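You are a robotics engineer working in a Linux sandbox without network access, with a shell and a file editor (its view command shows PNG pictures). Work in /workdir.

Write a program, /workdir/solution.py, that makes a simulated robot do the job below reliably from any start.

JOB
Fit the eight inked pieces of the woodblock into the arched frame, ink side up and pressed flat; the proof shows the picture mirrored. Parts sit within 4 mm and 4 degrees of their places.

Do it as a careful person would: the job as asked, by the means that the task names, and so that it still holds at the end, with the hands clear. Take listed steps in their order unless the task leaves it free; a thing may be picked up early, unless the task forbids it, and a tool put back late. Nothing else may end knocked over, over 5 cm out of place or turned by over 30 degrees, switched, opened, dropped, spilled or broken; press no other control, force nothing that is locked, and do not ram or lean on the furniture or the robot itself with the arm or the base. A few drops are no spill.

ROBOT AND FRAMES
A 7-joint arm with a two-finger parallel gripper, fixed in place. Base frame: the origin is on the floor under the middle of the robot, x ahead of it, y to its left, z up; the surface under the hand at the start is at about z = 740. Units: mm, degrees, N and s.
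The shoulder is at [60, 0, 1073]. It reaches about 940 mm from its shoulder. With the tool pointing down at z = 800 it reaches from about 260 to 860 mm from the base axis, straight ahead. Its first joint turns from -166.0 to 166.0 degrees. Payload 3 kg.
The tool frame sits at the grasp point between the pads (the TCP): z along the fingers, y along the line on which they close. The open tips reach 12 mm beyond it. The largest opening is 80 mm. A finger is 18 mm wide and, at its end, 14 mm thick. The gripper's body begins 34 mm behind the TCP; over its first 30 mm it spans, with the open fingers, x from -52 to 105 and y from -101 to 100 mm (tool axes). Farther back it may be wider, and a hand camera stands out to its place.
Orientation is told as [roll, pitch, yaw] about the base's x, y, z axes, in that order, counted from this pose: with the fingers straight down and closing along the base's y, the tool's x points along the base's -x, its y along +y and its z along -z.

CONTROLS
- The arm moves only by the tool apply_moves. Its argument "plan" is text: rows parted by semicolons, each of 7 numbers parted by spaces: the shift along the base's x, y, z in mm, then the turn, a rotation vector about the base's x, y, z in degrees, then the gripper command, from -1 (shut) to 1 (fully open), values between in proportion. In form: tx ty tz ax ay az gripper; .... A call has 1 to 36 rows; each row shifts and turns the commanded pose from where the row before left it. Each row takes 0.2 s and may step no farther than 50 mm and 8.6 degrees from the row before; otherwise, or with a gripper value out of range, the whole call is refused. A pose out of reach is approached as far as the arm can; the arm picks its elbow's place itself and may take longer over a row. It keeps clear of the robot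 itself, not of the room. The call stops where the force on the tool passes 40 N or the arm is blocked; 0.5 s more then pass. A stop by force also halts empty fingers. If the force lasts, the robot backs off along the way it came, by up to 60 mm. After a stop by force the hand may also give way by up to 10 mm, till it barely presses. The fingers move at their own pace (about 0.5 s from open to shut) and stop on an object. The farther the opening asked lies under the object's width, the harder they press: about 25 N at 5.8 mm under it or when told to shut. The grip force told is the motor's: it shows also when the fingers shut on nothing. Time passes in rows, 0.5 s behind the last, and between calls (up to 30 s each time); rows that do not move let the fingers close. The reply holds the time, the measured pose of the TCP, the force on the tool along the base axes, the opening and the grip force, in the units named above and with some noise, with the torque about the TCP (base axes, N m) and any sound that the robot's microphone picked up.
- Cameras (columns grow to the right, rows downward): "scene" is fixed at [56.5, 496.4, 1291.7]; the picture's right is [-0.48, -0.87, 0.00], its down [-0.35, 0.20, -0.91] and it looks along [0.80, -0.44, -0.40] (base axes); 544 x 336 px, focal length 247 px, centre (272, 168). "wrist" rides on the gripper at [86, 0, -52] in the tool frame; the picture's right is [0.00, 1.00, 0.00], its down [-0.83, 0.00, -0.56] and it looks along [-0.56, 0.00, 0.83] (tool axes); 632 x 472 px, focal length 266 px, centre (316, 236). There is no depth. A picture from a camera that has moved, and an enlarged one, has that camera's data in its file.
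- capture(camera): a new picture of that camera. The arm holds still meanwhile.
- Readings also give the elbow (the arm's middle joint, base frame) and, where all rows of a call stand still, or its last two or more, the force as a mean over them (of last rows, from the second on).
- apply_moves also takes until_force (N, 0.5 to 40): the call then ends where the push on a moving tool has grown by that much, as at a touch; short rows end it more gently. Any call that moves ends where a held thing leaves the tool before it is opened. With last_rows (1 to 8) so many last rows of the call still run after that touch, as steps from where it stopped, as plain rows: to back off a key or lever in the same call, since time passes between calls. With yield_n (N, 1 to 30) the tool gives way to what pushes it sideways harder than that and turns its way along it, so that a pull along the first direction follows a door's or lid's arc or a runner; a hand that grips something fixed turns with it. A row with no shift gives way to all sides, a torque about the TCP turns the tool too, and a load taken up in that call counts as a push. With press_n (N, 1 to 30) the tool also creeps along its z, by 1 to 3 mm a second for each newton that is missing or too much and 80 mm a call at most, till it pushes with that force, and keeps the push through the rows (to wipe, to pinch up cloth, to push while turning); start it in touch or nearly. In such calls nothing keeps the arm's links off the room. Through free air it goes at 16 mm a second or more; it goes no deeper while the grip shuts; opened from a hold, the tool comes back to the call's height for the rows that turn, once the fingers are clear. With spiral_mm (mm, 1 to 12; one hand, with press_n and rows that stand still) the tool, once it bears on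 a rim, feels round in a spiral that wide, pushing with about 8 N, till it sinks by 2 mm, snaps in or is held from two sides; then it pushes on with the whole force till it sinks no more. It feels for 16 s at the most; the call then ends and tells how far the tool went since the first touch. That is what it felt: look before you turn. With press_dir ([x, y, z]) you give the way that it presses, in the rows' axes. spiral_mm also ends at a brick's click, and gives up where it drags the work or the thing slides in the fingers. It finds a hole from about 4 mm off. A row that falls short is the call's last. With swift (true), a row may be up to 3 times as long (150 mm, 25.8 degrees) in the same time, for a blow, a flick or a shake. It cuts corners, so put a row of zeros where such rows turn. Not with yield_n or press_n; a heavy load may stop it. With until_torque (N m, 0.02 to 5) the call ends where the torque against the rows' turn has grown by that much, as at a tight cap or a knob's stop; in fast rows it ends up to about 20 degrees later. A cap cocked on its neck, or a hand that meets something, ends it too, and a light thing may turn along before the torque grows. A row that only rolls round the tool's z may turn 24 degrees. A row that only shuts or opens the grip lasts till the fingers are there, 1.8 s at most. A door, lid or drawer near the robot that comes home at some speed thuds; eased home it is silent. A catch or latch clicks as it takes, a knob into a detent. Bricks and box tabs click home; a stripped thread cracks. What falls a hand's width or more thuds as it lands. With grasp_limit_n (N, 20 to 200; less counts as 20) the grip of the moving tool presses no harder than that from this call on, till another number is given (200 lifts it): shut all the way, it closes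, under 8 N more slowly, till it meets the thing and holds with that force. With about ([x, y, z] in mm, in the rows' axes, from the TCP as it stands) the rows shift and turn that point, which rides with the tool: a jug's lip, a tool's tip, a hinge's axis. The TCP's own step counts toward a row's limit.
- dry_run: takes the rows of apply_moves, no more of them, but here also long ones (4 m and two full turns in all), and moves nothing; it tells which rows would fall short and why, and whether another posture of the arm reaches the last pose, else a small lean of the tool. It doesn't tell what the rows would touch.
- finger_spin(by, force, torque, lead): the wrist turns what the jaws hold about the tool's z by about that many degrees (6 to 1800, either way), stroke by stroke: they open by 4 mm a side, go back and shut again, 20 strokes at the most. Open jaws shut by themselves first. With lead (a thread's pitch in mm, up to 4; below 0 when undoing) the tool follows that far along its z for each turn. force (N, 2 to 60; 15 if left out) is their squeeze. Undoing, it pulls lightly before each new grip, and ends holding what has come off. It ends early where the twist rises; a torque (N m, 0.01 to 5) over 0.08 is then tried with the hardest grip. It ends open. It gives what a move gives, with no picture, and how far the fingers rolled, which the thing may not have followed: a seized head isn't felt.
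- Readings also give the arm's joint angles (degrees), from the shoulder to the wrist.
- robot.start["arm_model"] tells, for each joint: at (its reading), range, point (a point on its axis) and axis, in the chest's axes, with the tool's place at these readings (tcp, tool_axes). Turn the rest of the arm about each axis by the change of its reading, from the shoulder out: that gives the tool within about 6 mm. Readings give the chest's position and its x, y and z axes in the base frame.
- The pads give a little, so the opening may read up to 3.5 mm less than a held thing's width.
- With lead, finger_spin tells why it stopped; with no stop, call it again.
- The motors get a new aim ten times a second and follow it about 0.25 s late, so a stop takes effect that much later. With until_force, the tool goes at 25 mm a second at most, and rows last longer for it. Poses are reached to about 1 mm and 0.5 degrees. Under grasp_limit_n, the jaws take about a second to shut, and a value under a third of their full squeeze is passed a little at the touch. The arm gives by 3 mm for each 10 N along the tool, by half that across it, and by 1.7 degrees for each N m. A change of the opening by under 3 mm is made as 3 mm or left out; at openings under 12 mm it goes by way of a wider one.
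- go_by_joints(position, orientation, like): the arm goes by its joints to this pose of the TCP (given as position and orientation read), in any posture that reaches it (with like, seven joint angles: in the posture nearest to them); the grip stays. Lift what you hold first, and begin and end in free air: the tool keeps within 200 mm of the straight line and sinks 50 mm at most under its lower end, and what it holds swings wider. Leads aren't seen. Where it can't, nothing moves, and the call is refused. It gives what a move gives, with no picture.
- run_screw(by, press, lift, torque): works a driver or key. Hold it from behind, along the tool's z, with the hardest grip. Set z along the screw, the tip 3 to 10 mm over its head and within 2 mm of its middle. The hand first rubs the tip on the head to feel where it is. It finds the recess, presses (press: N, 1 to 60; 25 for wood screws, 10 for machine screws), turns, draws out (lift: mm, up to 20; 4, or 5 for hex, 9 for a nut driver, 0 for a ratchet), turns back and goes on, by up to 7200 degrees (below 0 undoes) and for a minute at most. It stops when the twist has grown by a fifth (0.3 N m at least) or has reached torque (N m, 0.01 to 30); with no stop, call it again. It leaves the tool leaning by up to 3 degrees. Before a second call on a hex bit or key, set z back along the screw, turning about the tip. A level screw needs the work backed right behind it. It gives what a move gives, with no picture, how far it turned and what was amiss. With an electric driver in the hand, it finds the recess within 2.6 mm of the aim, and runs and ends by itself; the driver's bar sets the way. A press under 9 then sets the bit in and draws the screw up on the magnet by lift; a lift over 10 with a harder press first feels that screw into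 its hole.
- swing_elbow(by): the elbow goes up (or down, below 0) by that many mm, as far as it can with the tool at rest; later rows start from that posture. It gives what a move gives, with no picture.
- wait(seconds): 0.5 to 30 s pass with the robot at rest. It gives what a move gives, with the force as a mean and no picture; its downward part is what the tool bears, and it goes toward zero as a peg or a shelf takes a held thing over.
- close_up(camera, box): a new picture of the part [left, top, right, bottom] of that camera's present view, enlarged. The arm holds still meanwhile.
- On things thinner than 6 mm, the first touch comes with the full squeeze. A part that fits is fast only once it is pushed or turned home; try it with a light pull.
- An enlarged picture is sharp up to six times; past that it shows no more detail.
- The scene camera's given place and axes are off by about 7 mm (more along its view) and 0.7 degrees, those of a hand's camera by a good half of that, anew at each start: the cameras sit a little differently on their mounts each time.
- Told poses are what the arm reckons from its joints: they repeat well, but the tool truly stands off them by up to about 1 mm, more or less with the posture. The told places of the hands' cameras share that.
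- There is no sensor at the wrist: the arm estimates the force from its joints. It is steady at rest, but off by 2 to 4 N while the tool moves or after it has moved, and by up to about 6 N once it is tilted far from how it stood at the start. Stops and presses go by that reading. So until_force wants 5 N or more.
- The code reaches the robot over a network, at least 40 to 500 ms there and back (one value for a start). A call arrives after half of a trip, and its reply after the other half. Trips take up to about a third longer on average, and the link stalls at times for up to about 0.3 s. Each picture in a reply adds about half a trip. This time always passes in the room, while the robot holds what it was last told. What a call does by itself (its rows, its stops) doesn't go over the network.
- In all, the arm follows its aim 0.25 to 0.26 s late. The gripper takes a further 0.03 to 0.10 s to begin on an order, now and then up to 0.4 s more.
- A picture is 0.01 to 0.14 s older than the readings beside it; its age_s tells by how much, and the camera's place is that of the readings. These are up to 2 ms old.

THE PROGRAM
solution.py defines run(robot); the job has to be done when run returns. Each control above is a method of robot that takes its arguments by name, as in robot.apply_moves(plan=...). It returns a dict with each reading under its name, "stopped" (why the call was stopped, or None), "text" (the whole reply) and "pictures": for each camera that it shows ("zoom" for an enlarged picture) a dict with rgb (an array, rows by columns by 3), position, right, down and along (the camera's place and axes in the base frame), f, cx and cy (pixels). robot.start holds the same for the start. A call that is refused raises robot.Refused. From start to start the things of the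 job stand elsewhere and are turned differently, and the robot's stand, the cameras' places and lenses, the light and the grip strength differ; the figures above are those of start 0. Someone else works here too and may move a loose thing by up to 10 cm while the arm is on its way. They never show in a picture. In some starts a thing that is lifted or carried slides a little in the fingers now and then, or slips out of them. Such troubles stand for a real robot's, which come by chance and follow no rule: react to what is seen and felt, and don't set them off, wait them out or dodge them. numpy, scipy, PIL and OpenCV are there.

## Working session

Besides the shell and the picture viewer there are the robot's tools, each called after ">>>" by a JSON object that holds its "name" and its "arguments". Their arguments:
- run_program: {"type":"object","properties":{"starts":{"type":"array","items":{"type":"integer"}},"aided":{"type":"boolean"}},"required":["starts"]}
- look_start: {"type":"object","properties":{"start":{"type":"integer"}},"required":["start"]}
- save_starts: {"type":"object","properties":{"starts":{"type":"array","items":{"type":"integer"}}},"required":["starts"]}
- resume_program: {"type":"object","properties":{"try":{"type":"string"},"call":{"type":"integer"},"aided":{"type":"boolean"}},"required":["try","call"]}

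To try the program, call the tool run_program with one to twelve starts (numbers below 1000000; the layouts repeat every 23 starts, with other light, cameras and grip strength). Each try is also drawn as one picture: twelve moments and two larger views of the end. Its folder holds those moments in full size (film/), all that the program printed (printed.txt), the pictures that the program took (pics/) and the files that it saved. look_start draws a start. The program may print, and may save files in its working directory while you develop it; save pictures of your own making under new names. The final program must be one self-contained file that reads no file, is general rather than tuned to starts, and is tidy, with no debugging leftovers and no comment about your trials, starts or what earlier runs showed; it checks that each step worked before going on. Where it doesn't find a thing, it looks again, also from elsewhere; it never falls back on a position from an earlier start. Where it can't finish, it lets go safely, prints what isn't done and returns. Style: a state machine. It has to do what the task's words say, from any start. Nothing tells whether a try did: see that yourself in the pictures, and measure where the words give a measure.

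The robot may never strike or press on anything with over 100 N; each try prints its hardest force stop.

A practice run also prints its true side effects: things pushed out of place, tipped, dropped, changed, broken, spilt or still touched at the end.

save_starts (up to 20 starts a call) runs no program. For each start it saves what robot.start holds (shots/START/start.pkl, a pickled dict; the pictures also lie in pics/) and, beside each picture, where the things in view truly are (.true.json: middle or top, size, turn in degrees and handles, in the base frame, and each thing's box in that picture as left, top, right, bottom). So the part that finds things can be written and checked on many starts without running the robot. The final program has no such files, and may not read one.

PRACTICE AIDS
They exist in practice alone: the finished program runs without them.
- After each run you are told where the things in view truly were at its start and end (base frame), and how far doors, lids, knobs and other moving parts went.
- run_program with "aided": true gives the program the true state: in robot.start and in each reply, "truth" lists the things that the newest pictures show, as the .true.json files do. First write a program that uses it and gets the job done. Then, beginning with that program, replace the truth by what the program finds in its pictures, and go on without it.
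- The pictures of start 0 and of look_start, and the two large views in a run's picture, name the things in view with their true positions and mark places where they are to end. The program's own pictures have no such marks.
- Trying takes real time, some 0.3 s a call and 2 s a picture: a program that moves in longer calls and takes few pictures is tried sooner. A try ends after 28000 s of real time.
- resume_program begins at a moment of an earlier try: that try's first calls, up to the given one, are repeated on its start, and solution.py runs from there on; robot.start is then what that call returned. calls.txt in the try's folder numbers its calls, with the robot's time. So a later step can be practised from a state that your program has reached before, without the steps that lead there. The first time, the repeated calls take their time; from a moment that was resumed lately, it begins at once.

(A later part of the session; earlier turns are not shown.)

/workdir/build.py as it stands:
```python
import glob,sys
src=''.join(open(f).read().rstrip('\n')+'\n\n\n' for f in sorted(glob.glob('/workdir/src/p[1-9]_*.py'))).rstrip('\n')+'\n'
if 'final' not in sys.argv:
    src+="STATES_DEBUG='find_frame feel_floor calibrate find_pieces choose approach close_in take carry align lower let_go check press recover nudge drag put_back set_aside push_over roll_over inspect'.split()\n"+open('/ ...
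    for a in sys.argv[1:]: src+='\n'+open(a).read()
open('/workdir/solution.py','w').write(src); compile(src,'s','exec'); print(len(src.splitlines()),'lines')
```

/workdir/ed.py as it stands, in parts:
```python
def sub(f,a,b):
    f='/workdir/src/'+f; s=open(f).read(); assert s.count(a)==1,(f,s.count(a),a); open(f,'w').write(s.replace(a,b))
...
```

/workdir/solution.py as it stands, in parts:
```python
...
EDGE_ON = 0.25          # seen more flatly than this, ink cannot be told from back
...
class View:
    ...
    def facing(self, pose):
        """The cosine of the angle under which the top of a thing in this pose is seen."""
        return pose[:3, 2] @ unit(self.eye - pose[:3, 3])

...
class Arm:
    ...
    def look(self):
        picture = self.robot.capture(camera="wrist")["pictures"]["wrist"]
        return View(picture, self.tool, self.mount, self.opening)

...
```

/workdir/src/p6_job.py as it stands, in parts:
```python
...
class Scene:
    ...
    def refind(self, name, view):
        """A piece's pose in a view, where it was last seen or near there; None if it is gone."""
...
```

```bash
cd /workdir; cat src/p5_grasp.py; sed -n 1,330p src/p6_job.py
```

```text
# ---------------------------------------------------------------------- grasps

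JAW_ROOM = 6.0          # between each open finger and the piece
HEADROOM = 8.0          # between the palm and the board
PRE_TIP = 22.0          # a piece is tipped this far in the jaws before a finger pushes it over
SLENDER = 35.0          # a piece that is no wider would slide under that push; it is rolled,
LEDGE = 4.0             # by a finger that bears on so much of its top
LAST_RESORT = 40.0      # the cost of a grasp that only serves to move a piece aside
PALM_POINTS = np.array([(x, y, z) for x in np.linspace(-52, 105, 8) for z in (PALM, PALM - 30)
                        for y in np.linspace(-101, 101, 11) if x < 45 or abs(y) < 45])


@dataclass
class Grasp:
    hold: np.ndarray        # the tool's pose in the piece's axes
    width: float
    cost: float
    roll: float = 0.0       # the pads may meet the piece a little askew
    tip: float = 0.0        # a fallen piece is set down tipped by this angle,
    way: tuple = (0, 0, 0)  # along this one of its own directions,
    then: str = ""          # and may then need a "push" or a "roll"

    def __post_init__(self):
        self.hold = self.hold @ pose_of(rotation=turn((1, 0, 0), self.roll))
        self.opening = min(self.width + 2 * JAW_ROOM + 0.3 * abs(self.roll), FULL_OPENING)


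def pinches_of(shape):
    """Where parallel pads hold an outline so that it neither turns nor squeezes out.

    Gives (cost, middle, heading, width) rows; the jaws close across the heading.
    """
    points, _ = along_outline(shape.outline, 0.25)
    headings, offsets = np.arange(-2, 182, 2), np.arange(-26, 27, 2)
    low, high = np.zeros((2, len(headings), len(offsets)))
    for i, heading in enumerate(headings):
        along, across = (points @ turn(UP, heading)[:2, :2]).T
        under = abs(along - offsets[:, None]) < FINGER_WIDTH / 2
        low[i], high[i] = np.where(under, across, 99).min(1), np.where(under, across, -99).max(1)
    width = high - low
    pinches = []
    for i, j in np.argwhere((width[1:-1, 1:-1] > 15) & (width[1:-1, 1:-1] < FULL_OPENING - 8)) + 1:
        slips = (width[i, j] - width[i, [j - 1, j + 1]].min()) / 2
        turns = (width[i, j] - width[[i - 1, i + 1], j].min()) / np.radians(2)
        steps = max(abs(np.diff(side[i, j - 1:j + 2])).max() for side in (low, high)) / 2
        if slips < 0.25 and turns < 3 and steps < 0.5:
            middle = turn(UP, headings[i])[:2, :2] @ (offsets[j], (low[i, j] + high[i, j]) / 2)
            cost = 0.15 * abs(offsets[j]) + 0.2 * turns + 8 * slips + 4 * steps + 0.02 * width[i, j]
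            pinches.append((cost, middle, headings[i], width[i, j]))
    chosen = []
    for pinch in sorted(pinches, key=lambda p: p[0]):
        if all(abs(wrapped(2 * (pinch[2] - other[2]))) > 20
               or np.linalg.norm(pinch[1] - other[1]) > 5 for other in chosen):
            chosen.append(pinch)
    return chosen


def hold_of(middle, heading, pitch, depth):
    """The tool's pose for a pinch that reaches so deep down the walls."""
    rotation = hand_rotation(heading, pitch)
    tips = np.r_[middle, 4 * abs(np.sin(np.radians(pitch))) - depth]
    return pose_of(tips - FINGER_TIP * rotation[:, 2], rotation)


def grasps_of(pinches):
    """The ways to take a piece by its walls from the ink side."""
    grasps = []
    for (cost, middle, heading, width), flip, pitch, roll, depth in itertools.product(
            pinches, (0, 180), range(-32, 33, 8), (0, -1, 1, -2, 2), (9, 6)):
        roll *= np.degrees(np.arctan(3 / width))
        cost += 0.15 * abs(pitch) + 0.02 * abs(roll) * width + (9 - depth)
        grasps.append(Grasp(hold_of(middle, heading + flip, pitch, depth), width, cost, roll))
    return grasps


def face_grasps_of(shape, pose):
    """The ways to take a piece that stands on its side: from above, by its two faces."""
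    up = unit(pose[2, :3] * (1, 1, 0))
    along = np.cross(up, UP)
    points = at_height(along_outline(shape.outline, 1)[0], 0)
    tip, then = (0, "roll") if np.ptp(points @ up) < SLENDER else (PRE_TIP, "push")
    grasps = []
    for offset, side, pitch in itertools.product((0, -12, 12), (1, -1), (0, -20, 20)):
        top = (points @ up)[abs(points @ along - offset) < 5].max()
        tips = offset * along + (top - 9) * up - THICKNESS / 2 * UP
        rotation = np.column_stack([side * along, side * UP, -up]) @ turn((0, 1, 0), pitch)
        hold = pose_of(tips - FINGER_TIP * rotation[:, 2], rotation)
        roll = side * np.clip(90 - tilt_of(pose), -15, 15)
        cost = 0.1 * (abs(offset) + abs(pitch))
        grasps.append(Grasp(hold, THICKNESS, cost, roll, tip, -UP, then))
    return grasps


def back_grasps_of(shape, pinches):
    """The ways to take a piece that lies on its ink, and to stand it on a side.

    A slender one is rolled onto a straight side. A wide one is taken near one end, with
    the hand leaning, and stood on the other end.
    """
    feet = np.array([-stance[2, :3] for stance in side_stances_of(shape)])
    grasps = []
    for (cost, middle, heading, width), flip in itertools.product(pinches, (0, 180)):
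        holds = {pitch: UPSIDE_DOWN @ hold_of(middle * (-1, 1), flip - heading, pitch, 9)
                 for pitch in (0, -26, -20, 36, 46)}
        grasps.append(Grasp(holds[0], width, cost + LAST_RESORT))
        if np.ptp(shape.corners @ feet.T, axis=0).min() < SLENDER:
            grasps += [Grasp(holds[0], width, cost, way=way, then="roll")
                       for way in (holds[0][:3, 1], -holds[0][:3, 1])
                       if ((shape.corners - holds[0][:3, 3]) @ way).max() < width / 2 + 1]
            continue
        for pitch, tip in ((-26, 86), (-20, 80), (36, 80), (46, 80), (46, 92)):
            way = unit(holds[pitch][:3, 2] * (1, 1, 0))
            grasp = Grasp(holds[pitch], width, 0.3 * cost + 0.2 * (92 - tip), 0, tip, way)
            fall = heights_of(shape, landing_of(shape, UPSIDE_DOWN, grasp)).min()
            grasp.cost += 0.5 * fall + 50 * (1 - (feet @ way).max())
            if grasp.cost < 15:
                grasps.append(grasp)
    return grasps


def resting(shape, pose):
    """The pose, turned by the least angle to one in which the piece rests on level ground."""
    ups = [UP, -UP, *(stance[2, :3] for stance in side_stances_of(shape))]
    up = pose[:3, :3] @ max(ups, key=pose[2, :3].dot)
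    angle = np.degrees(np.arccos(min(up[2], 1)))
    return stepped(pose, np.r_[0, 0, 0, angle * unit(np.cross(up, UP))])


def tipped(shape, pose, way, angle):
    """The pose after the piece has tipped along a way over its lowest edge."""
    corners = apply(pose, shape.corners)
    edge = corners[(corners @ (way - 30 * UP)).argmax()]
    return pose_of(edge, turn(np.cross(UP, way), angle)) @ shifted(pose, -edge)


def landing_of(shape, pose, grasp):
    """The pose, over the ground at z = 0, in which a fallen piece is let go of."""
    pose = resting(shape, pose)
    pose = tipped(shape, pose, pose[:3, :3] @ grasp.way, grasp.tip)
    palm = apply(pose @ grasp.hold, PALM_POINTS)[:, 2].min() - HEADROOM - 1
    return shifted(pose, -min(heights_of(shape, pose).min(), palm) * UP)


def finger_points(opening):
    """Points on the surface of both fingers, in the tool's axes."""
    section = [(0, 12), (7, 12), (14, 12), (0, 4), (15, 4), (17, -6), (27, -17), (37, -28)]
    return np.array([(x, side * (opening / 2 + y), z) for y, z in section for side in (-1, 1)
                     for x in np.linspace(-0.5, 0.5, 3) * FINGER_WIDTH])


def room_for(points, solids):
    """The least distance between the points and the solids."""
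    return min([solid.clearance(apply(inverse(pose), points)).min() for solid, pose in solids
                if np.linalg.norm(points - pose[:3, 3], axis=1).min() < solid.radius + 40],
               default=20.0)


# --------------------------------------------------------------------- the job

WORK_LEVEL = 770.0      # about where things are first looked for
APPROACH = 70.0         # the first look before a grasp is taken from this far back,
LAST_LOOK = 18.0        # and the last from this far
HOVER = THICKNESS + 5   # a piece is lined up this far over its place
ENTERED = THICKNESS - 6     # from here down, its neighbours' walls guide it
RELEASE = 9.0           # the jaws open by this much to let it go
LIGHT, FIRM = 7.0, 18.0     # the forces of a touch and of a press
MOST_OFF, MOST_TURNED = 3.3, 3.3    # of a seated piece: the job's limits, less a margin
NUDGES = 3              # how often a piece is nudged to make room for others
TRIES = 20              # how many steps may be begun for one piece
SEARCHES = 10           # how often the frame may be looked for while no piece goes in

# Lookouts as (radius, bearing from the frame's, twist of the hand).
LOOKOUTS = [*((600, bearing, 0) for bearing in (-30, 30, 0, -60, 60)),
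            *((620, bearing, 150) for bearing in (40, 0, -40)),
            *((500, bearing, 70) for bearing in (-80, -40, 0, 40, 80))]


def miss_of(shape, pose, target):
    """How far a shape's outline lies beside that of a target pose, and how far above or below."""
    corners = at_height(shape.outline, 0)
    off = apply(pose, corners) - apply(target, corners)
    return np.linalg.norm(off[:, :2], axis=1).max(), abs(off[:, 2]).max()


def on_side(pose):
    return FALLEN <= tilt_of(pose) < 180 - FALLEN


def hand_eye(sightings, frame):
    """The camera's mount and the frame's level pose that make (view, pose) sightings agree.

    The frame keeps its height. Gives both, and the mean disagreement that is left.
    """
    corners, mount = at_height(FRAME.outline, 0), sightings[0][0].mount
    seen = [apply(inverse(view.pose) @ pose, corners) for view, pose in sightings]

    def poses(x):
        return mount @ stepped(np.eye(4), x[:6]), stepped(frame, np.r_[x[6:8], 0, 0, 0, x[8]])

    def misses(x):
        camera, place = poses(x)
        return np.ravel([apply(view.tool @ camera, points) - apply(place, corners)
                         for (view, _), points in zip(sightings, seen)])

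    solution = optimize.least_squares(misses, np.zeros(9), loss="soft_l1", f_scale=0.4)
    return *poses(solution.x), abs(solution.fun).mean()


def press_points(shape):
    """Where to press a piece: its middle and, if it is long, near both ends."""
    spread, axes = np.linalg.eigh(moments_of(shape.outline)[2])
    grid = np.mgrid[-100:100:2, -50:50:2].reshape(2, -1).T
    grid = grid[signed_distance(shape.outline, grid) < -8]
    aims = np.outer([0, -1.2, 1.2] if shape.radius > 55 else [0], np.sqrt(spread[1]) * axes[:, 1])
    return at_height([grid[np.linalg.norm(grid - aim, axis=1).argmin()] for aim in aims], 0)


class Scene:
    """What is known of the frame and the pieces."""

    def __init__(self, frame):
        self.frame = frame
        self.loose = {}         # the poses of the pieces that lie about
        self.placed = {}        # the poses of those at their places, in the frame's axes
        self.pressed = set()    # the placed ones that have been felt to lie flat
        self.on_board = []      # places at which pieces were seen to lie on the board
        self.nudges = Counter()

    @property
    def rim(self):
        return self.frame[2, 3]

    @property
    def board(self):
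        return self.rim - FRAME_HEIGHT

    def from_frame(self, place):
        return np.linalg.norm(place - self.frame[:3, 3])

    def home(self, name):
        return self.frame @ PIECES[name].home

    def pose(self, name):
        return self.frame @ self.placed[name] if name in self.placed else self.loose[name]

    def offset(self, name):
        return miss_of(PIECES[name], self.pose(name), self.home(name))[0]

    def missing(self):
        return [name for name in PIECES if name not in self.loose and name not in self.placed]

    def gap(self, name, pose, others):
        """How far a piece in a pose lies from other (name, pose) pieces, in plan; 1.5 at most."""
        outline = apply(pose, at_height(along_outline(PIECES[name].outline, 3)[0], 0))
        return min([1.5] + [PIECES[other].plan_distance(apply(inverse(at), outline)[:, :2]).min()
                            for other, at in others if other != name])

    def seated(self, name):
        """Whether a piece is in, and leaves room for those that are to come."""
        if (name not in self.pressed or self.offset(name) > MOST_OFF
                or distance(self.pose(name), self.home(name))[1] > MOST_TURNED):
            return False
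        to_come = [(other, self.home(other)) for other in PIECES if other not in self.placed]
        return self.nudges[name] >= NUDGES or self.gap(name, self.pose(name), to_come) > -0.6

    def entry(self, name):
        """The shift from a piece's place at which it best passes those that are in."""
        others = [(other, self.pose(other)) for other in self.placed]

        def merit(shift):
            pose = shifted(self.home(name), shift)
            return self.gap(name, pose, others) - 0.15 * np.linalg.norm(shift)

        return max(np.mgrid[-1.5:2:0.5, -1.5:2:0.5, :1].reshape(3, -1).T, key=merit)

    def urgency(self, name):
        """First come the placed pieces that nothing lies on, then any that may be in the way."""
        if name in self.placed:
            over = apply(self.pose(name), press_points(PIECES[name]) + 17 * UP)
            return 3 if room_for(over, self.solids(but=self.placed)) > 15 else 1
        if name in self.loose:
            corners = apply(inverse(self.frame) @ self.loose[name], PIECES[name].corners)
            margin = np.where(corners[:, 2] > THICKNESS - POCKET_DEPTH + HEADROOM, 120, 5)
            return 2 * (signed_distance(FRAME.hole, corners[:, :2]) < margin).any()
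        return 2

    def forget(self, name):
        self.loose.pop(name, None)
        self.placed.pop(name, None)
        self.pressed.discard(name)

    def loosen(self, name):
        """Counts a placed piece as a loose one, so that it is taken out and put in afresh."""
        pose = self.pose(name)
        self.forget(name)
        self.loose[name], self.nudges[name] = pose, 0

    def note(self, name, pose):
        """Takes a piece's pose as that of a placed or of a loose one."""
        self.forget(name)
        beside, above = miss_of(PIECES[name], pose, self.home(name))
        if beside < 4 and above < 14 or beside < 15 and above < 5:
            self.placed[name] = inverse(self.frame) @ pose
        else:
            self.loose[name] = pose
            if abs(heights_of(PIECES[name], pose).min() - self.board) < 4:
                self.on_board.append(pose[:3, 3])

    def surely_even(self, points):
        """Whether some points all lie between things that were seen on the board."""
        known = np.vstack([apply(self.frame, FRAME.corners), *self.on_board])[:, :2]
        return signed_distance(known[spatial.ConvexHull(known).vertices], points[:, :2]).max() < 5

    def solids(self, but=()):
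        return [(FRAME, self.frame)] + [(PIECES[name], self.pose(name))
                                        for name in (*self.placed, *self.loose) if name not in but]

    def refit_frame(self, view, along_with=(), held=()):
        """Brings the frame's pose up to date from a view; tells whether the view shows it.

        Some placed pieces may be fitted along with it, as one rigid group. Its close-set
        edges are easily taken for each other, so several fits compete.
        """
        parts = alone(FRAME) + [(PIECES[name], self.placed[name]) for name in along_with]
        others = [*self.solids(but=along_with)[1:], *held]
        starts = ((0, 0, 3), (-2.5, 0, 3), (2.5, 0, 3), (0, -2.5, 3), (0, 2.5, 3), (0, 0, 12))
        found = max((fit(parts, self.frame @ pose_of([x, y, 0]), view, LEVEL, slack, others,
                         anchor=self.frame) for x, y, slack in starts), key=lambda f: f.support)
        if found.good(0.55 if distance(found.pose, self.frame)[0] < 3 else 0.85, 0.1):
            self.frame = levelled(found.pose, self.rim)
            return True
        return bool(along_with) and self.refit_frame(view, (), held)

    def refind(self, name, view):
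        """A piece's pose in a view, where it was last seen or near there; None if it is gone."""
        shape, before, others = PIECES[name], self.pose(name), self.solids(but=[name])
        found = best_fit(alone(shape), before, view, others, NEAR)
        if found.good(0.8) and (tilt_of(before) < FALLEN
                                or Chart(view, before[:3, 3], 120).shows_face(name, found.pose)):
            return found.pose
        pose = recognise(name, view, before[:3, 3], 40, others)
        if pose is None:
            unmoved = max(miss_of(shape, found.pose, before)) < 4
            return found.pose if found.good(0.55 if unmoved else 0.7) else None
        return pose if abs(view.facing(pose)) > EDGE_ON else None

    def remeasure(self, name, view):
        """Brings a placed piece up to date; one that was felt to lie flat is hardly doubted."""
        shape, top, others = PIECES[name], self.home(name)[2, 3], self.solids(but=[name])
        before = levelled(self.pose(name), top)
        if judge(alone(shape), before, view, others).seen < 0.65:
            return
        flat = best_fit(alone(shape), before, view, others, LEVEL)
        if not flat.good() and self.offset(name) > 3:
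            flat = best_of([flat, best_fit(alone(shape), self.home(name), view, others, LEVEL)])
        inked = Chart(view, before[:3, 3], shape.radius + 40).face(name, flat.pose)[0] > 0.3
        if inked and flat.good(0.4 if name in self.pressed else 0.75):
            self.placed[name] = inverse(self.frame) @ levelled(flat.pose, top)
        elif not (inked and name in self.pressed):
            pose = self.refind(name, view)
            if pose is not None:
                self.note(name, pose)
            elif not inked:
                self.forget(name)


class Job:
    """The state machine. Each state is a method that returns the next one, or None to end."""

    def __init__(self, robot):
        self.arm = Arm(robot)
        self.scene = Scene(pose_of(self.arm.place_at(560, 0, WORK_LEVEL)))
        pinches = {name: pinches_of(shape) for name, shape in PIECES.items()}
        self.grasps = {name: grasps_of(pinches[name]) for name in PIECES}
        self.back_grasps = {name: back_grasps_of(PIECES[name], pinches[name]) for name in PIECES}
        self.tries, self.presses = Counter(), Counter()
        self.unfound = []       # the pieces that the last search missed
        self.calibrated = self.checked = False
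        self.searches = self.looks = self.jams = 0
        self.name = self.grasp = None
        self.held = None        # the pose of the piece in the fingers, in the tool's axes
        self.origin = None      # the pose in which that piece lay
        self.hint = None        # where to begin looking for missing pieces

    def run(self):
        state = self.find_frame
        for _ in range(1000):
            try:
                state = state()
            except Interrupted as reason:
                print(f"A move ended early: {reason}")
                state = self.recover
            if state is None:
                break
        self.finish()

    @property
    def shape(self):
        return PIECES[self.name]

    @property
    def home(self):
        return self.scene.home(self.name)

    def held_solids(self):
        return [] if self.held is None else [(self.shape, self.arm.tool @ self.held)]

    # ---- moves that several states use

    def travel(self, goal):
        """Takes the tool to a pose, over everything that is known and no higher than that."""
        top = max(self.scene.rim + 15, *(heights_of(*solid).max() for solid in self.scene.solids()))
        points = np.vstack([PALM_POINTS, (0, 0, FINGER_TIP + 10)])
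        if self.held is not None:
            points = np.vstack([points, apply(self.held, self.shape.corners)])
        hang = max(-(points @ tool[2, :3]).min() for tool in (self.arm.tool, goal))
        self.arm.travel(goal, top + 12 + hang)

    def touch(self, place, over=THICKNESS + 2, under=5.0, pitch=0.0):
        """Feels for a place with the shut fingers, from over it to under it; tells if they bear."""
        arm, rotation = self.arm, hand_rotation(self.arm.polar(place)[1], pitch)
        arm.jaws = 0.0
        self.travel(pose_of(place + (FINGER_TIP + over) * UP, rotation))
        return arm.feel(-(over + under) * UP, LIGHT) > 1

    def lookouts(self, first):
        """A round of (place, distance, twist, pitch) lookouts that begins over a place."""
        arm, middle = self.arm, self.arm.polar(self.scene.frame[:3, 3])[1]
        radius, bearing = arm.polar(first)
        return [(arm.place_at(radius, np.clip(middle + offset, -120, 120), self.scene.rim - 4),
                 400 if self.held is None else 300, twist, 20)
                for radius, offset, twist in [(min(radius, 640), bearing - middle, 0), *LOOKOUTS]]

    def side_lookouts(self, pose):
        """The lookouts that face a piece that stands on its side."""
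        arm, place = self.arm, pose[:3, 3]
        twist = np.degrees(np.arctan2(pose[1, 2], pose[0, 2])) - arm.polar(place)[1]
        both = [(place, 300, twist + flip, 0) for flip in (180, 0)]
        return [lookout for lookout in both if arm.reaches(arm.viewpoint(*lookout))]

    def chart_from(self, lookout):
        self.travel(self.arm.viewpoint(*lookout))
        return Chart(self.arm.look(), lookout[0], 520)

    # ---- states: finding the frame and the pieces

    def find_frame(self):
        scene = self.scene
        self.searches += 1
        for lookout in self.lookouts(scene.frame[:3, 3]) if self.searches <= SEARCHES else ():
            chart = self.chart_from(lookout)
            for _, guess in chart.guesses("frame", [np.eye(4)])[:1]:
                inside = [(PIECES[name], levelled(guess, scene.rim) @ pose)
                          for name, pose in scene.placed.items()]
                pose = recognise("frame", chart.view, guess[:3, 3], 20, inside + self.held_solids())
                if pose is None or tilt_of(pose) > 6:
                    continue
                scene.frame = levelled(pose, scene.rim if self.calibrated else pose[2, 3])
                if not self.calibrated:
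                    return self.feel_floor
                return self.check if self.held is None else self.carry
        print("The frame was not found.")
        return None

    def feel_floor(self):
        """Learns the frame's height by touch; the fingers lean, to meet its floor softly."""
        frame = self.scene.frame
        touched = self.touch(frame[:3, 3] - POCKET_DEPTH * UP, over=30, under=30, pitch=20)
        floor = apply(self.arm.tool, finger_points(0))[:, 2].min()
        self.arm.rise(40)
        self.arm.jaws = FULL_OPENING
        if not touched:
            return self.find_frame
        self.scene.frame = levelled(frame, floor + POCKET_DEPTH)
        return self.calibrate

    def calibrate(self):
        """Learns how the camera sits on the hand, from views all round the frame."""
        frame, mount, error, views = self.scene.frame, self.arm.mount, np.inf, []
        for twist, pitch in ((0, 34), (-75, 0), (90, 0), (170, 0)):
            self.travel(self.arm.viewpoint(frame[:3, 3], 230, twist, pitch))
            views.append(self.arm.look())
        poses = [recognise("frame", view, frame[:3, 3], 40) for view in views]
        for slack in (5, 2, 2):
            fits = [fit(alone(FRAME), frame if pose is None else pose, view, FREE, slack)
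                    for view, pose in zip(views, poses)]
            sightings = [(view, found.pose) for view, found in zip(views, fits) if found.good()]
```

```bash
cd /workdir; sed -n 330,800p src/p6_job.py
```

```text
            sightings = [(view, found.pose) for view, found in zip(views, fits) if found.good()]
            if len(sightings) >= 3:
                mount, frame, error = hand_eye(sightings, frame)
                for view in views:
                    view.mount = mount
                poses = [frame] * len(views)
        if error > 0.6:
            return self.find_frame
        self.scene.frame, self.arm.mount, self.calibrated = frame, mount, True
        return self.find_pieces

    def find_pieces(self):
        """Looks for the missing pieces by their ink, and after a while by their bare wood too."""
        scene, hint, self.hint = self.scene, self.hint, None
        self.arm.jaws = FULL_OPENING
        lookouts = self.lookouts(scene.frame[:3, 3] if hint is None else hint)
        glimpsed, visits = set(), 0
        given_up = set(self.unfound) - {self.name}
        while lookouts and set(scene.missing()) - given_up:
            chart, visits = self.chart_from(lookouts.pop(0)), visits + 1
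            searches = [(name, name) for name in scene.missing()]
            searches += [(name, WOOD) for name in scene.missing()
                         if visits > 3 or name == self.name or name in glimpsed]
            for name, colour in searches:
                pose = self.spot(name, chart, colour) if name in scene.missing() else None
                if pose is not None and abs(chart.view.facing(pose)) > EDGE_ON:
                    scene.note(name, pose)
                elif pose is not None and name not in glimpsed:
                    glimpsed.add(name)
                    lookouts[:0] = self.side_lookouts(pose)
        self.unfound = scene.missing()
        return self.check

    def spot(self, name, chart, colour):
        """Looks closer at a chart's patches of a colour; gives the piece's pose if one is it."""
        shape, known = PIECES[name], self.scene.solids()
        places = [place for place in chart.patches(colour, shape, known)
                  if 230 < self.arm.polar(place)[0] < 940 and self.scene.from_frame(place) < 650]
        for place in places[:3]:
            view = self.arm.look_closer(chart.view, place, shape.radius + 35)
            pose = recognise(name, view, place, 25, known)
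            if pose is not None:
                return pose
        return None

    def lose_sight(self, place):
        """Goes on to look for all loose pieces anew, first at a place."""
        self.scene.loose.clear()
        self.hint = place
        return self.find_pieces

    def choose(self):
        """Picks the next step: first to finish what lies in the frame, then to fetch more."""
        scene = self.scene
        undone = {name: scene.urgency(name) for name in PIECES
                  if not scene.seated(name) and self.tries[name] < TRIES}
        if not undone:
            return None if self.checked else self.check
        self.name = min(undone, key=lambda name: (name in self.unfound, not undone[name],
                                                  self.tries[name] // 8, -undone[name]))
        self.tries[self.name] += 6 if self.name in self.unfound else 1
        self.grasp, self.looks, self.jams, self.checked = None, 0, 0, False
        if self.arm.wound_up:
            self.travel(self.arm.viewpoint(*self.lookouts(scene.frame[:3, 3])[0]))
            self.arm.unwind()
        if self.name in scene.placed:
            return self.nudge if self.name in scene.pressed else self.press
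        return self.approach if self.name in scene.loose else self.find_pieces

    # ---- choosing a grasp

    def drop_of(self, tool, opening):
        """How far over this pose the tool must stay for the fingers to clear the block."""
        points, drop = apply(tool, finger_points(opening)), 0.0
        for solid, pose in self.scene.solids(but=[self.name, *self.scene.loose]):
            local = apply(inverse(pose), points)
            over = solid.plan_distance(local[:, :2]) < 1.5
            drop = max(drop, (0.8 - local[over, 2]).max(initial=0))
        return drop

    def placing_cost(self, hold, width):
        """What speaks against putting the piece in with this hold; infinite if it can't be."""
        tool = self.home @ hold
        headroom = apply(tool, PALM_POINTS)[:, 2].min() - self.home[2, 3]
        if not self.arm.reaches(shifted(tool, HOVER * UP)) or headroom < HEADROOM:
            return np.inf
        return 0.1 * max(0, 25 - headroom) + 0.15 * self.drop_of(tool, width + 8)

    def taking_cost(self, grasp, piece):
        """What speaks against taking the piece like this; infinite if it can't be."""
        tool = piece @ grasp.hold
        if not (self.arm.reaches(tool) and self.arm.reaches(backed_off(tool, APPROACH))):
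            return np.inf
        fingers, palm = apply(tool, finger_points(grasp.opening)), apply(tool, PALM_POINTS)
        ground = min(self.scene.board, heights_of(self.shape, piece).min())
        headroom = palm[:, 2].min() - self.scene.board
        if fingers[:, 2].min() < ground + 2 or headroom < HEADROOM:
            return np.inf
        solids = [*self.scene.solids(but=[self.name]), (self.shape, piece)]
        room = min(room_for(fingers, solids), room_for(palm, solids) - 4)
        if room < 1.5:
            return np.inf
        return 0.7 * max(0, 5 - room) + 0.1 * max(0, 25 - headroom)

    def plan_grasp(self, piece, keep=None):
        """The best grasp for the piece in a pose, or None; one may be kept if it will do."""
        grasps, upright = self.grasps[self.name], tilt_of(piece) < FALLEN
        if on_side(piece):
            grasps = face_grasps_of(self.shape, piece)
        elif not upright:
            grasps = self.back_grasps[self.name]

        def cost_of(grasp):
            cost = grasp.cost + self.taking_cost(grasp, piece)
            if upright and cost < np.inf:
                cost += self.placing_cost(grasp.hold, grasp.width)
            return cost

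        best, least = None, np.inf
        if keep is not None and cost_of(keep) < np.inf:
            best, least = keep, cost_of(keep) - 2
        for grasp in sorted(grasps, key=lambda grasp: grasp.cost):
            if grasp.cost >= least:
                break
            cost = cost_of(grasp)
            if cost < least:
                best, least = grasp, cost
        return best

    # ---- states: picking up

    def approach(self):
        """Goes over the piece and looks how it lies."""
        arm, before = self.arm, self.scene.loose[self.name]
        grasp = self.grasp = self.plan_grasp(before, keep=self.grasp)
        arm.jaws = FULL_OPENING
        self.travel(arm.viewpoint(before[:3, 3], 190) if grasp is None
                    else backed_off(before @ grasp.hold, APPROACH))
        pose = self.scene.refind(self.name, arm.look())
        if pose is None:
            return self.lose_sight(before[:3, 3])
        self.scene.loose[self.name] = pose
        self.looks += 1
        if distance(before, pose)[1] > FALLEN:
            return self.choose
        if self.looks > 5:
            return self.drag
        moved = max(miss_of(self.shape, pose, before))
        if moved > 20 or moved > 1.5 and self.plan_grasp(pose, keep=grasp) is not grasp:
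            return self.approach
        return self.drag if grasp is None else self.close_in

    def close_in(self):
        """Brings the open fingers just over the piece, and looks whether it is still there."""
        arm, before = self.arm, self.scene.loose[self.name]
        goal = backed_off(before @ self.grasp.hold, LAST_LOOK)
        others = self.scene.solids(but=[self.name])
        arm.jaws = self.grasp.opening
        arm.settle(goal)
        found = best_fit(alone(self.shape), before, arm.look(), others, NEAR)
        moved = miss_of(self.shape, found.pose, before)[0]
        if max(distance(arm.tool, goal)) > 2.5:
            self.grasp.cost += 5
        elif found.good(0.6, 0.15) and moved < 3:
            return self.take
        elif (found.good(0.9, 0.6) and moved < 8 and self.looks < 5
              and self.taking_cost(self.grasp, found.pose) < np.inf):
            self.scene.loose[self.name] = found.pose
            self.looks += 1
            return self.close_in
        arm.follow(backed_off(arm.tool, APPROACH - LAST_LOOK))
        return self.approach

    def take(self):
        arm, grasp = self.arm, self.grasp
        self.origin = self.scene.loose.pop(self.name)
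        if arm.feel(LAST_LOOK * arm.tool[:3, 2], force=8, pace=2) < 3.5:
            arm.set_jaws(0)
            if abs(arm.opening + 1 - grasp.width) < 4:
                self.held = inverse(grasp.hold)
                self.presses[self.name] = self.scene.nudges[self.name] = 0
                arm.rise(30)
                return self.carry if tilt_of(self.origin) < FALLEN else self.set_aside
            arm.set_jaws(grasp.opening)
        grasp.cost += 2
        arm.follow(backed_off(arm.tool, APPROACH))
        return self.lose_sight(self.origin[:3, 3])

    # ---- states: putting in

    def refit_held(self, view, match):
        """Measures how the piece lies in the fingers; tells whether it can be put in like that."""
        found = best_fit(alone(self.shape), view.tool @ self.held, view, give=NEAR)
        if found.good(match):
            self.held = inverse(view.tool) @ found.pose
            return self.placing_cost(inverse(self.held), self.arm.opening) < np.inf
        return False

    def tool_for(self, shift):
        """The tool's pose that holds the piece this far from its place."""
        return shifted(self.home, shift) @ inverse(self.held)

    def carry(self):
        if not self.refit_held(self.arm.look(), 0.6):
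            return self.put_back
        self.travel(self.tool_for((HOVER + 10) * UP))
        self.looks = 0
        return self.align

    def align(self):
        """Measures piece and block in one picture, and brings the piece over its gap."""
        view = self.arm.look()
        self.looks += 1
        # In poor light a piece may never show well; it is asked less of with each try.
        match = max(0.6, 0.82 - 0.04 * self.tries[self.name])
        if not self.refit_held(view, match) or self.looks > 8:
            return self.put_back
        if not self.scene.refit_frame(view, sorted(self.scene.pressed), self.held_solids()):
            self.jams += 1
            return self.find_frame if self.jams < 3 else self.put_back
        shift = self.scene.entry(self.name) + HOVER * UP
        beside, above = miss_of(self.shape, view.tool @ self.held, shifted(self.home, shift))
        if above < 2 and beside < 0.4 + 0.2 * self.looks:
            return self.lower
        self.arm.settle(self.tool_for(shift))
        return self.align

    def lower(self):
        """Lets the piece in among the others, then toward its place while the fingers have room."""
        arm, start = self.arm, self.arm.tool
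        drop = self.drop_of(self.tool_for(0), arm.opening + RELEASE)
        for goal in (shifted(start, (ENTERED - HOVER) * UP), self.tool_for(drop * UP)):
            if all(arm.feel((goal - arm.tool)[:3, 3], force) > 2.5 for force in (LIGHT, 2 * LIGHT)):
                self.jams += 1
                self.looks = 0
                self.scene.nudges.clear()
                arm.rise(start[2, 3] - arm.tool[2, 3], pace=8)
                return self.align if self.jams < 3 else self.put_back
        return self.let_go

    def let_go(self):
        arm = self.arm
        arm.set_jaws(arm.opening + RELEASE)
        self.held = None
        self.scene.note(self.name, self.home)
        arm.rise(25, pace=10)
        return self.check

    def check(self):
        """Looks at the whole block and measures the pieces that have been put in."""
        arm, scene = self.arm, self.scene
        arm.jaws = FULL_OPENING
        self.travel(arm.viewpoint(scene.frame[:3, 3], 190))
        view = arm.look()
        if not scene.refit_frame(view):
            return self.find_frame
        for name in reversed(list(scene.placed)):
            scene.remeasure(name, view)
        self.checked = True
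        return self.choose

    def press(self):
        """Presses the piece down and feels whether it lies flat; if it won't, it is taken out."""
        scene, pose, top = self.scene, self.scene.pose(self.name), self.home[2, 3]
        self.presses[self.name] += 1
        flat = True
        for place in sorted(apply(pose, press_points(self.shape)), key=lambda place: -place[2]):
            if self.touch(place):
                self.arm.bear_down(FIRM)
            flat &= abs(self.arm.tool[2, 3] - FINGER_TIP - top) < 1.5
            self.arm.rise(12)
        if flat:
            scene.placed[self.name] = inverse(scene.frame) @ levelled(pose, top)
            scene.pressed.add(self.name)
            self.presses[self.name] = self.searches = 0
            return self.choose if scene.seated(self.name) else self.check
        if self.presses[self.name] < 3:
            return self.check
        scene.loosen(self.name)
        return self.choose

    # ---- states: pieces that lie badly

    def slide(self, place, move, beyond=0.0):
        """Bears on the top of a piece at a place, and draws it along by a level move."""
        arm = self.arm
        if self.touch(place, under=THICKNESS):
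            end = move @ arm.tool
            way = unit(end[:3, 3] - arm.tool[:3, 3])
            arm.follow(shifted(end, beyond * way), pace=3, press_n=LIGHT)
        arm.rise(20)

    def nudge(self):
        """Slides a piece that lies beside its place toward it; if it won't go, it is taken out."""
        if self.scene.nudges[self.name] > NUDGES + 1:
            self.scene.loosen(self.name)
            return self.choose
        pose, points = self.scene.pose(self.name), press_points(self.shape)
        worst = np.linalg.norm(apply(pose - self.home, points), axis=1).argmax()
        self.scene.nudges[self.name] += 1
        self.slide(apply(pose, points[worst]), self.home @ inverse(pose), beyond=1.0)
        return self.check

    def free_move(self, poses, way, lengths, toll=lambda move: 0.0):
        """A level move after which the piece is free in some poses, and can be taken in the last.

        It is as short and as nearly along a way as can be, but a move may bear a toll
        (in mm). Gives None if there is none.
        """
        others, moves, tries = self.scene.solids(but=[self.name]), [], self.tries[self.name]
        if tries > 6 or not way.any():
            way = turn(UP, 100 * tries)[:, 0]       # a new one each time
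        outline = along_outline(self.shape.outline, 8)[0]
        outline = np.vstack([at_height(outline, z) for z in (-2, 2 - THICKNESS)])
        for length, veer, spin in itertools.product(lengths, range(-135, 181, 45),
                                                    (0, -45, 45, -90, 90)):
            step = np.r_[length * turn(UP, veer) @ unit(way), spin * UP]
            move = stepped(poses[0], step) @ inverse(poses[0])
            room = room_for(np.vstack([apply(move @ pose, outline) for pose in poses]), others)
            place = (move @ poses[-1])[:3, 3]
            near = self.scene.from_frame(place) < 480
            if room > 4 and near and 400 < self.arm.polar(place)[0] < 780:
                cost = length + 0.2 * abs(veer) + 0.3 * abs(spin) - 3 * min(room, 20)
                moves.append((cost + toll(move), move))
        for cost, move in sorted(moves, key=lambda entry: entry[0])[:60]:
            grasp = self.plan_grasp(move @ poses[-1]) if cost < np.inf else None
            if grasp is not None and grasp.cost < LAST_RESORT:
                return move
        return None

    def grounded(self, piece):
        """The pose in which the piece would come to rest if it stood on the board."""
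        piece = resting(self.shape, piece)
        return shifted(piece, (self.scene.board - heights_of(self.shape, piece).min()) * UP)

    def drag(self):
        """Slides a piece that the fingers can't take to where they can."""
        piece, frame = self.scene.loose[self.name], self.scene.frame
        landing = self.grounded(piece)
        if signed_distance(FRAME.outline, apply(inverse(frame), piece[:3, 3])[None, :2]) < 0:
            landing = shifted(landing, (FRAME_HEIGHT - POCKET_DEPTH) * UP)
        slope = piece[:3, :3] @ landing[2, :3]
        way = slope if slope[2] < 0.985 else self.arm.shoulder - piece[:3, 3]
        move = self.free_move([landing], way * (1, 1, 0), (30, 60, 90))
        if move is None:
            self.tries[self.name] += 7
            return self.choose
        middle = apply(piece, press_points(self.shape)[0] - THICKNESS / 2 * UP)
        self.slide(np.r_[middle[:2], heights_of(self.shape, piece).max() - 5], move)
        return self.lose_sight((move @ piece)[:3, 3])

    def set_down(self, pose, opening=14.0):
        """Sets the held piece down about in a pose, by feel, and opens the fingers by so much."""
        arm, board = self.arm, self.scene.board
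        self.travel(shifted(pose, 18 * UP) @ inverse(self.held))
        foot = heights_of(self.shape, arm.tool @ self.held).min()
        palm = apply(arm.tool, PALM_POINTS)[:, 2].min()
        arm.feel(-min(foot - board + 18, palm - board - 3) * UP, force=6, pace=2)
        pose, self.held = arm.tool @ self.held, None
        arm.set_jaws(arm.opening + opening)
        return pose

    def put_back(self):
        """Returns the held piece to where it lay, to take it afresh."""
        self.grasp.cost += 2
        pose = self.set_down(self.origin)
        self.arm.rise(40)
        return self.lose_sight(pose[:3, 3])

    def landing_move(self, poses):
        """The move that takes the held piece's poses, from landing to rest, to even ground.

        Where it lay askew, or would not go over before, the ground is uneven.
        """
        def toll(move):
            corners = np.vstack([apply(move @ poses[i], self.shape.corners) for i in (0, -1)])
            doubt = 0 if self.scene.surely_even(corners) else 150
            return doubt + self.taking_cost(self.grasp, move @ poses[0])

        slope = self.origin[:3, :3] @ resting(self.shape, self.origin)[2, :3]
        askew = slope[2] < 0.999
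        least = self.shape.radius + 10 if askew or self.tries[self.name] > 4 else 0
        lengths = least + np.array([0, 50, 90, 140, 190])
        return self.free_move(poses, askew * slope * (1, 1, 0), lengths, toll)

    def set_aside(self):
        """Sets a fallen piece down, tipped toward its next side, to come to rest where it lay."""
        arm, grasp = self.arm, self.grasp
        way = resting(self.shape, self.origin)[:3, :3] @ grasp.way
        landing = shifted(landing_of(self.shape, self.origin, grasp), self.scene.board * UP)
        fallen = self.grounded(tipped(self.shape, landing, way, 90 - grasp.tip))
        back = apply(self.origin - fallen, -THICKNESS / 2 * UP) * (1, 1, 0)
        landing, fallen = shifted(landing, back), shifted(fallen, back)
        fingers = [shifted(landing, -25 * way), shifted(fallen, 20 * way)] * (grasp.then == "roll")
        move = self.landing_move([landing, *fingers, fallen])
        if move is None:
            return self.put_back
        self.origin = self.set_down(move @ landing, {"push": 5, "roll": 22, "": 14}[grasp.then])
        if grasp.then:
            return self.push_over if grasp.then == "push" else self.roll_over
        arm.follow(backed_off(arm.tool, 50), pace=10)
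        return self.lose_sight(self.origin[:3, 3])

    def push_over(self):
        """Leads the top of the piece over its lower edge with one finger, till it falls."""
        arm, piece, grasp = self.arm, self.origin, self.grasp
        forward = piece[:3, :3] @ grasp.way
        way, start = unit(forward * (1, 1, 0)), arm.tool
        edge = min(apply(piece, self.shape.corners), key=lambda corner: corner[2])
        fingertip = apply(start, FINGER_TIP * UP) - forward * arm.opening / 2
        contact = apply(inverse(piece), fingertip + forward * (arm.opening - grasp.width) / 2)
        path = []
        for angle in range(0, 60, 6):
            pose = tipped(self.shape, piece, way, angle)
            path.append(shifted(start, apply(pose, contact) - fingertip + way * angle / 12))
            if angle > 12 and (apply(pose, -THICKNESS / 2 * UP) - edge) @ way > 6:
                break
        arm.follow(*path, pace=3)
        arm.set_jaws(FULL_OPENING / 2)
        arm.rise(50, pace=10)
        return self.lose_sight(edge)

    def roll_over(self):
        """Bears on the piece's upper edge with one finger, and leads that over the lower edge."""
        arm, piece, grasp = self.arm, self.origin, self.grasp
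        way, over = unit(piece[:3, :3] @ grasp.way * (1, 1, 0)), shifted(arm.tool, 20 * UP)
        arm.follow(over, shifted(over, ((grasp.width - arm.opening) / 2 - LEDGE) * way), pace=10)
        arm.feel(-18 * UP, LIGHT)
        height = arm.tool[2, 3] - FINGER_TIP - heights_of(self.shape, piece).min()
        lever = height * UP - LEDGE * way
        path = [shifted(arm.tool, turn(np.cross(UP, way), angle) @ lever - lever - 2 * UP)
                for angle in range(0, 70, 11)]
        arm.follow(*path, shifted(path[-1], 12 * way), pace=3)
        arm.rise(50, pace=10)
        return self.lose_sight(piece[:3, 3])

    # ---- states: trouble and the end

    def recover(self):
        """Goes on after a move that ended early."""
        arm = self.arm
        if self.held is not None and arm.opening > self.grasp.width - 8:
            self.jams += 1
            if self.jams < 4:
                return self.put_back
        self.held = None
        arm.set_jaws(FULL_OPENING)
        arm.rise(50)
        return self.lose_sight(arm.tool[:3, 3]) if self.calibrated else self.find_frame

    def finish(self):
        """Lets go, takes the hand away and tells how the job stands."""
        try:
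            if self.held is not None:
                self.set_down(self.origin)
            self.arm.set_jaws(FULL_OPENING)
            self.arm.rise(max(0.0, self.scene.rim + 180 - self.arm.tool[2, 3]), pace=30)
        except Interrupted as reason:
            print(f"The hand could not be taken away: {reason}")
        undone = [name for name in PIECES if not self.scene.seated(name)]
        print("Not seated: " + ", ".join(undone) if undone else "All eight pieces are seated.")


def run(robot):
    Job(robot).run()
```

```bash
cd /workdir; cp -r src src_v10; python - <<'E'
from ed import sub
sub('p6_job.py','''    def refind(self, name, view):
        """A piece's pose in a view, where it was last seen or near there; None if it is gone."""
''','''    def refind(self, name, view, wary=True):
        """A piece's pose in a view, where it was last seen or near there; None if it is gone.

        While wary, a new pose is not trusted if it is seen edge-on.
        """
''')
sub('p6_job.py','''        return pose if abs(view.facing(pose)) > EDGE_ON else None

    def remeasure''','''        return None if wary and abs(view.facing(pose)) < EDGE_ON else pose

    def remeasure''')
sub('p6_job.py','''        pose = self.scene.refind(self.name, arm.look())
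''','''        pose = self.scene.refind(self.name, arm.look(), wary=self.tries[self.name] < 4)
''')
E
grep -n "refind" src/*.py test_*.py; python build.py final; awk 'length>100' solution.py | wc -l; python - <<'E'
import ast,re,collections
src=open('/workdir/solution.py').read()
t=ast.parse(src)
defs=set()
for n in ast.walk(t):
    if isinstance(n,(ast.FunctionDef,ast.ClassDef)): defs.add(n.name)
    if isinstance(n,ast.Name) and isinstance(n.ctx,ast.Store): defs.add(n.id)
    if isinstance(n,ast.Attribute) and isinstance(n.ctx,ast.Store): defs.add(n.attr)
    if isinstance(n,ast.arg): defs.add(n.arg)
    if isinstance(n,ast.alias): defs.add(n.asname or n.name)
loads=collections.Counter()
for n in ast.walk(t):
    if isinstance(n,ast.Name) and isinstance(n.ctx,ast.Load): loads[n.id]+=1
    if isinstance(n,ast.Attribute) and isinstance(n.ctx,ast.Load): loads[n.attr]+=1
print([d for d in defs if not loads[d]])
# per function unused locals
for f in ast.walk(t):
    if isinstance(f,ast.FunctionDef):
        st={n.id for n in ast.walk(f) if isinstance(n,ast.Name) and isinstance(n.ctx,ast.Store)}|{a.arg for a in f.args.args}
        ld={n.id for n in ast.walk(f) if isinstance(n,ast.Name) and isinstance(n.ctx,ast.Load)}
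        u=st-ld-{'_','self'}
        if u: print(f.name,u)
E
grep -n -i -E "open\(|pickle|truth|trial|debug|start [0-9]" solution.py
```

```text
src/p6_job.py:177:    def refind(self, name, view, wary=True):
src/p6_job.py:206:            pose = self.refind(name, view)
src/p6_job.py:471:        pose = self.scene.refind(self.name, arm.look(), wary=self.tries[self.name] < 4)
1908 lines
0
['_', '__post_init__']
```

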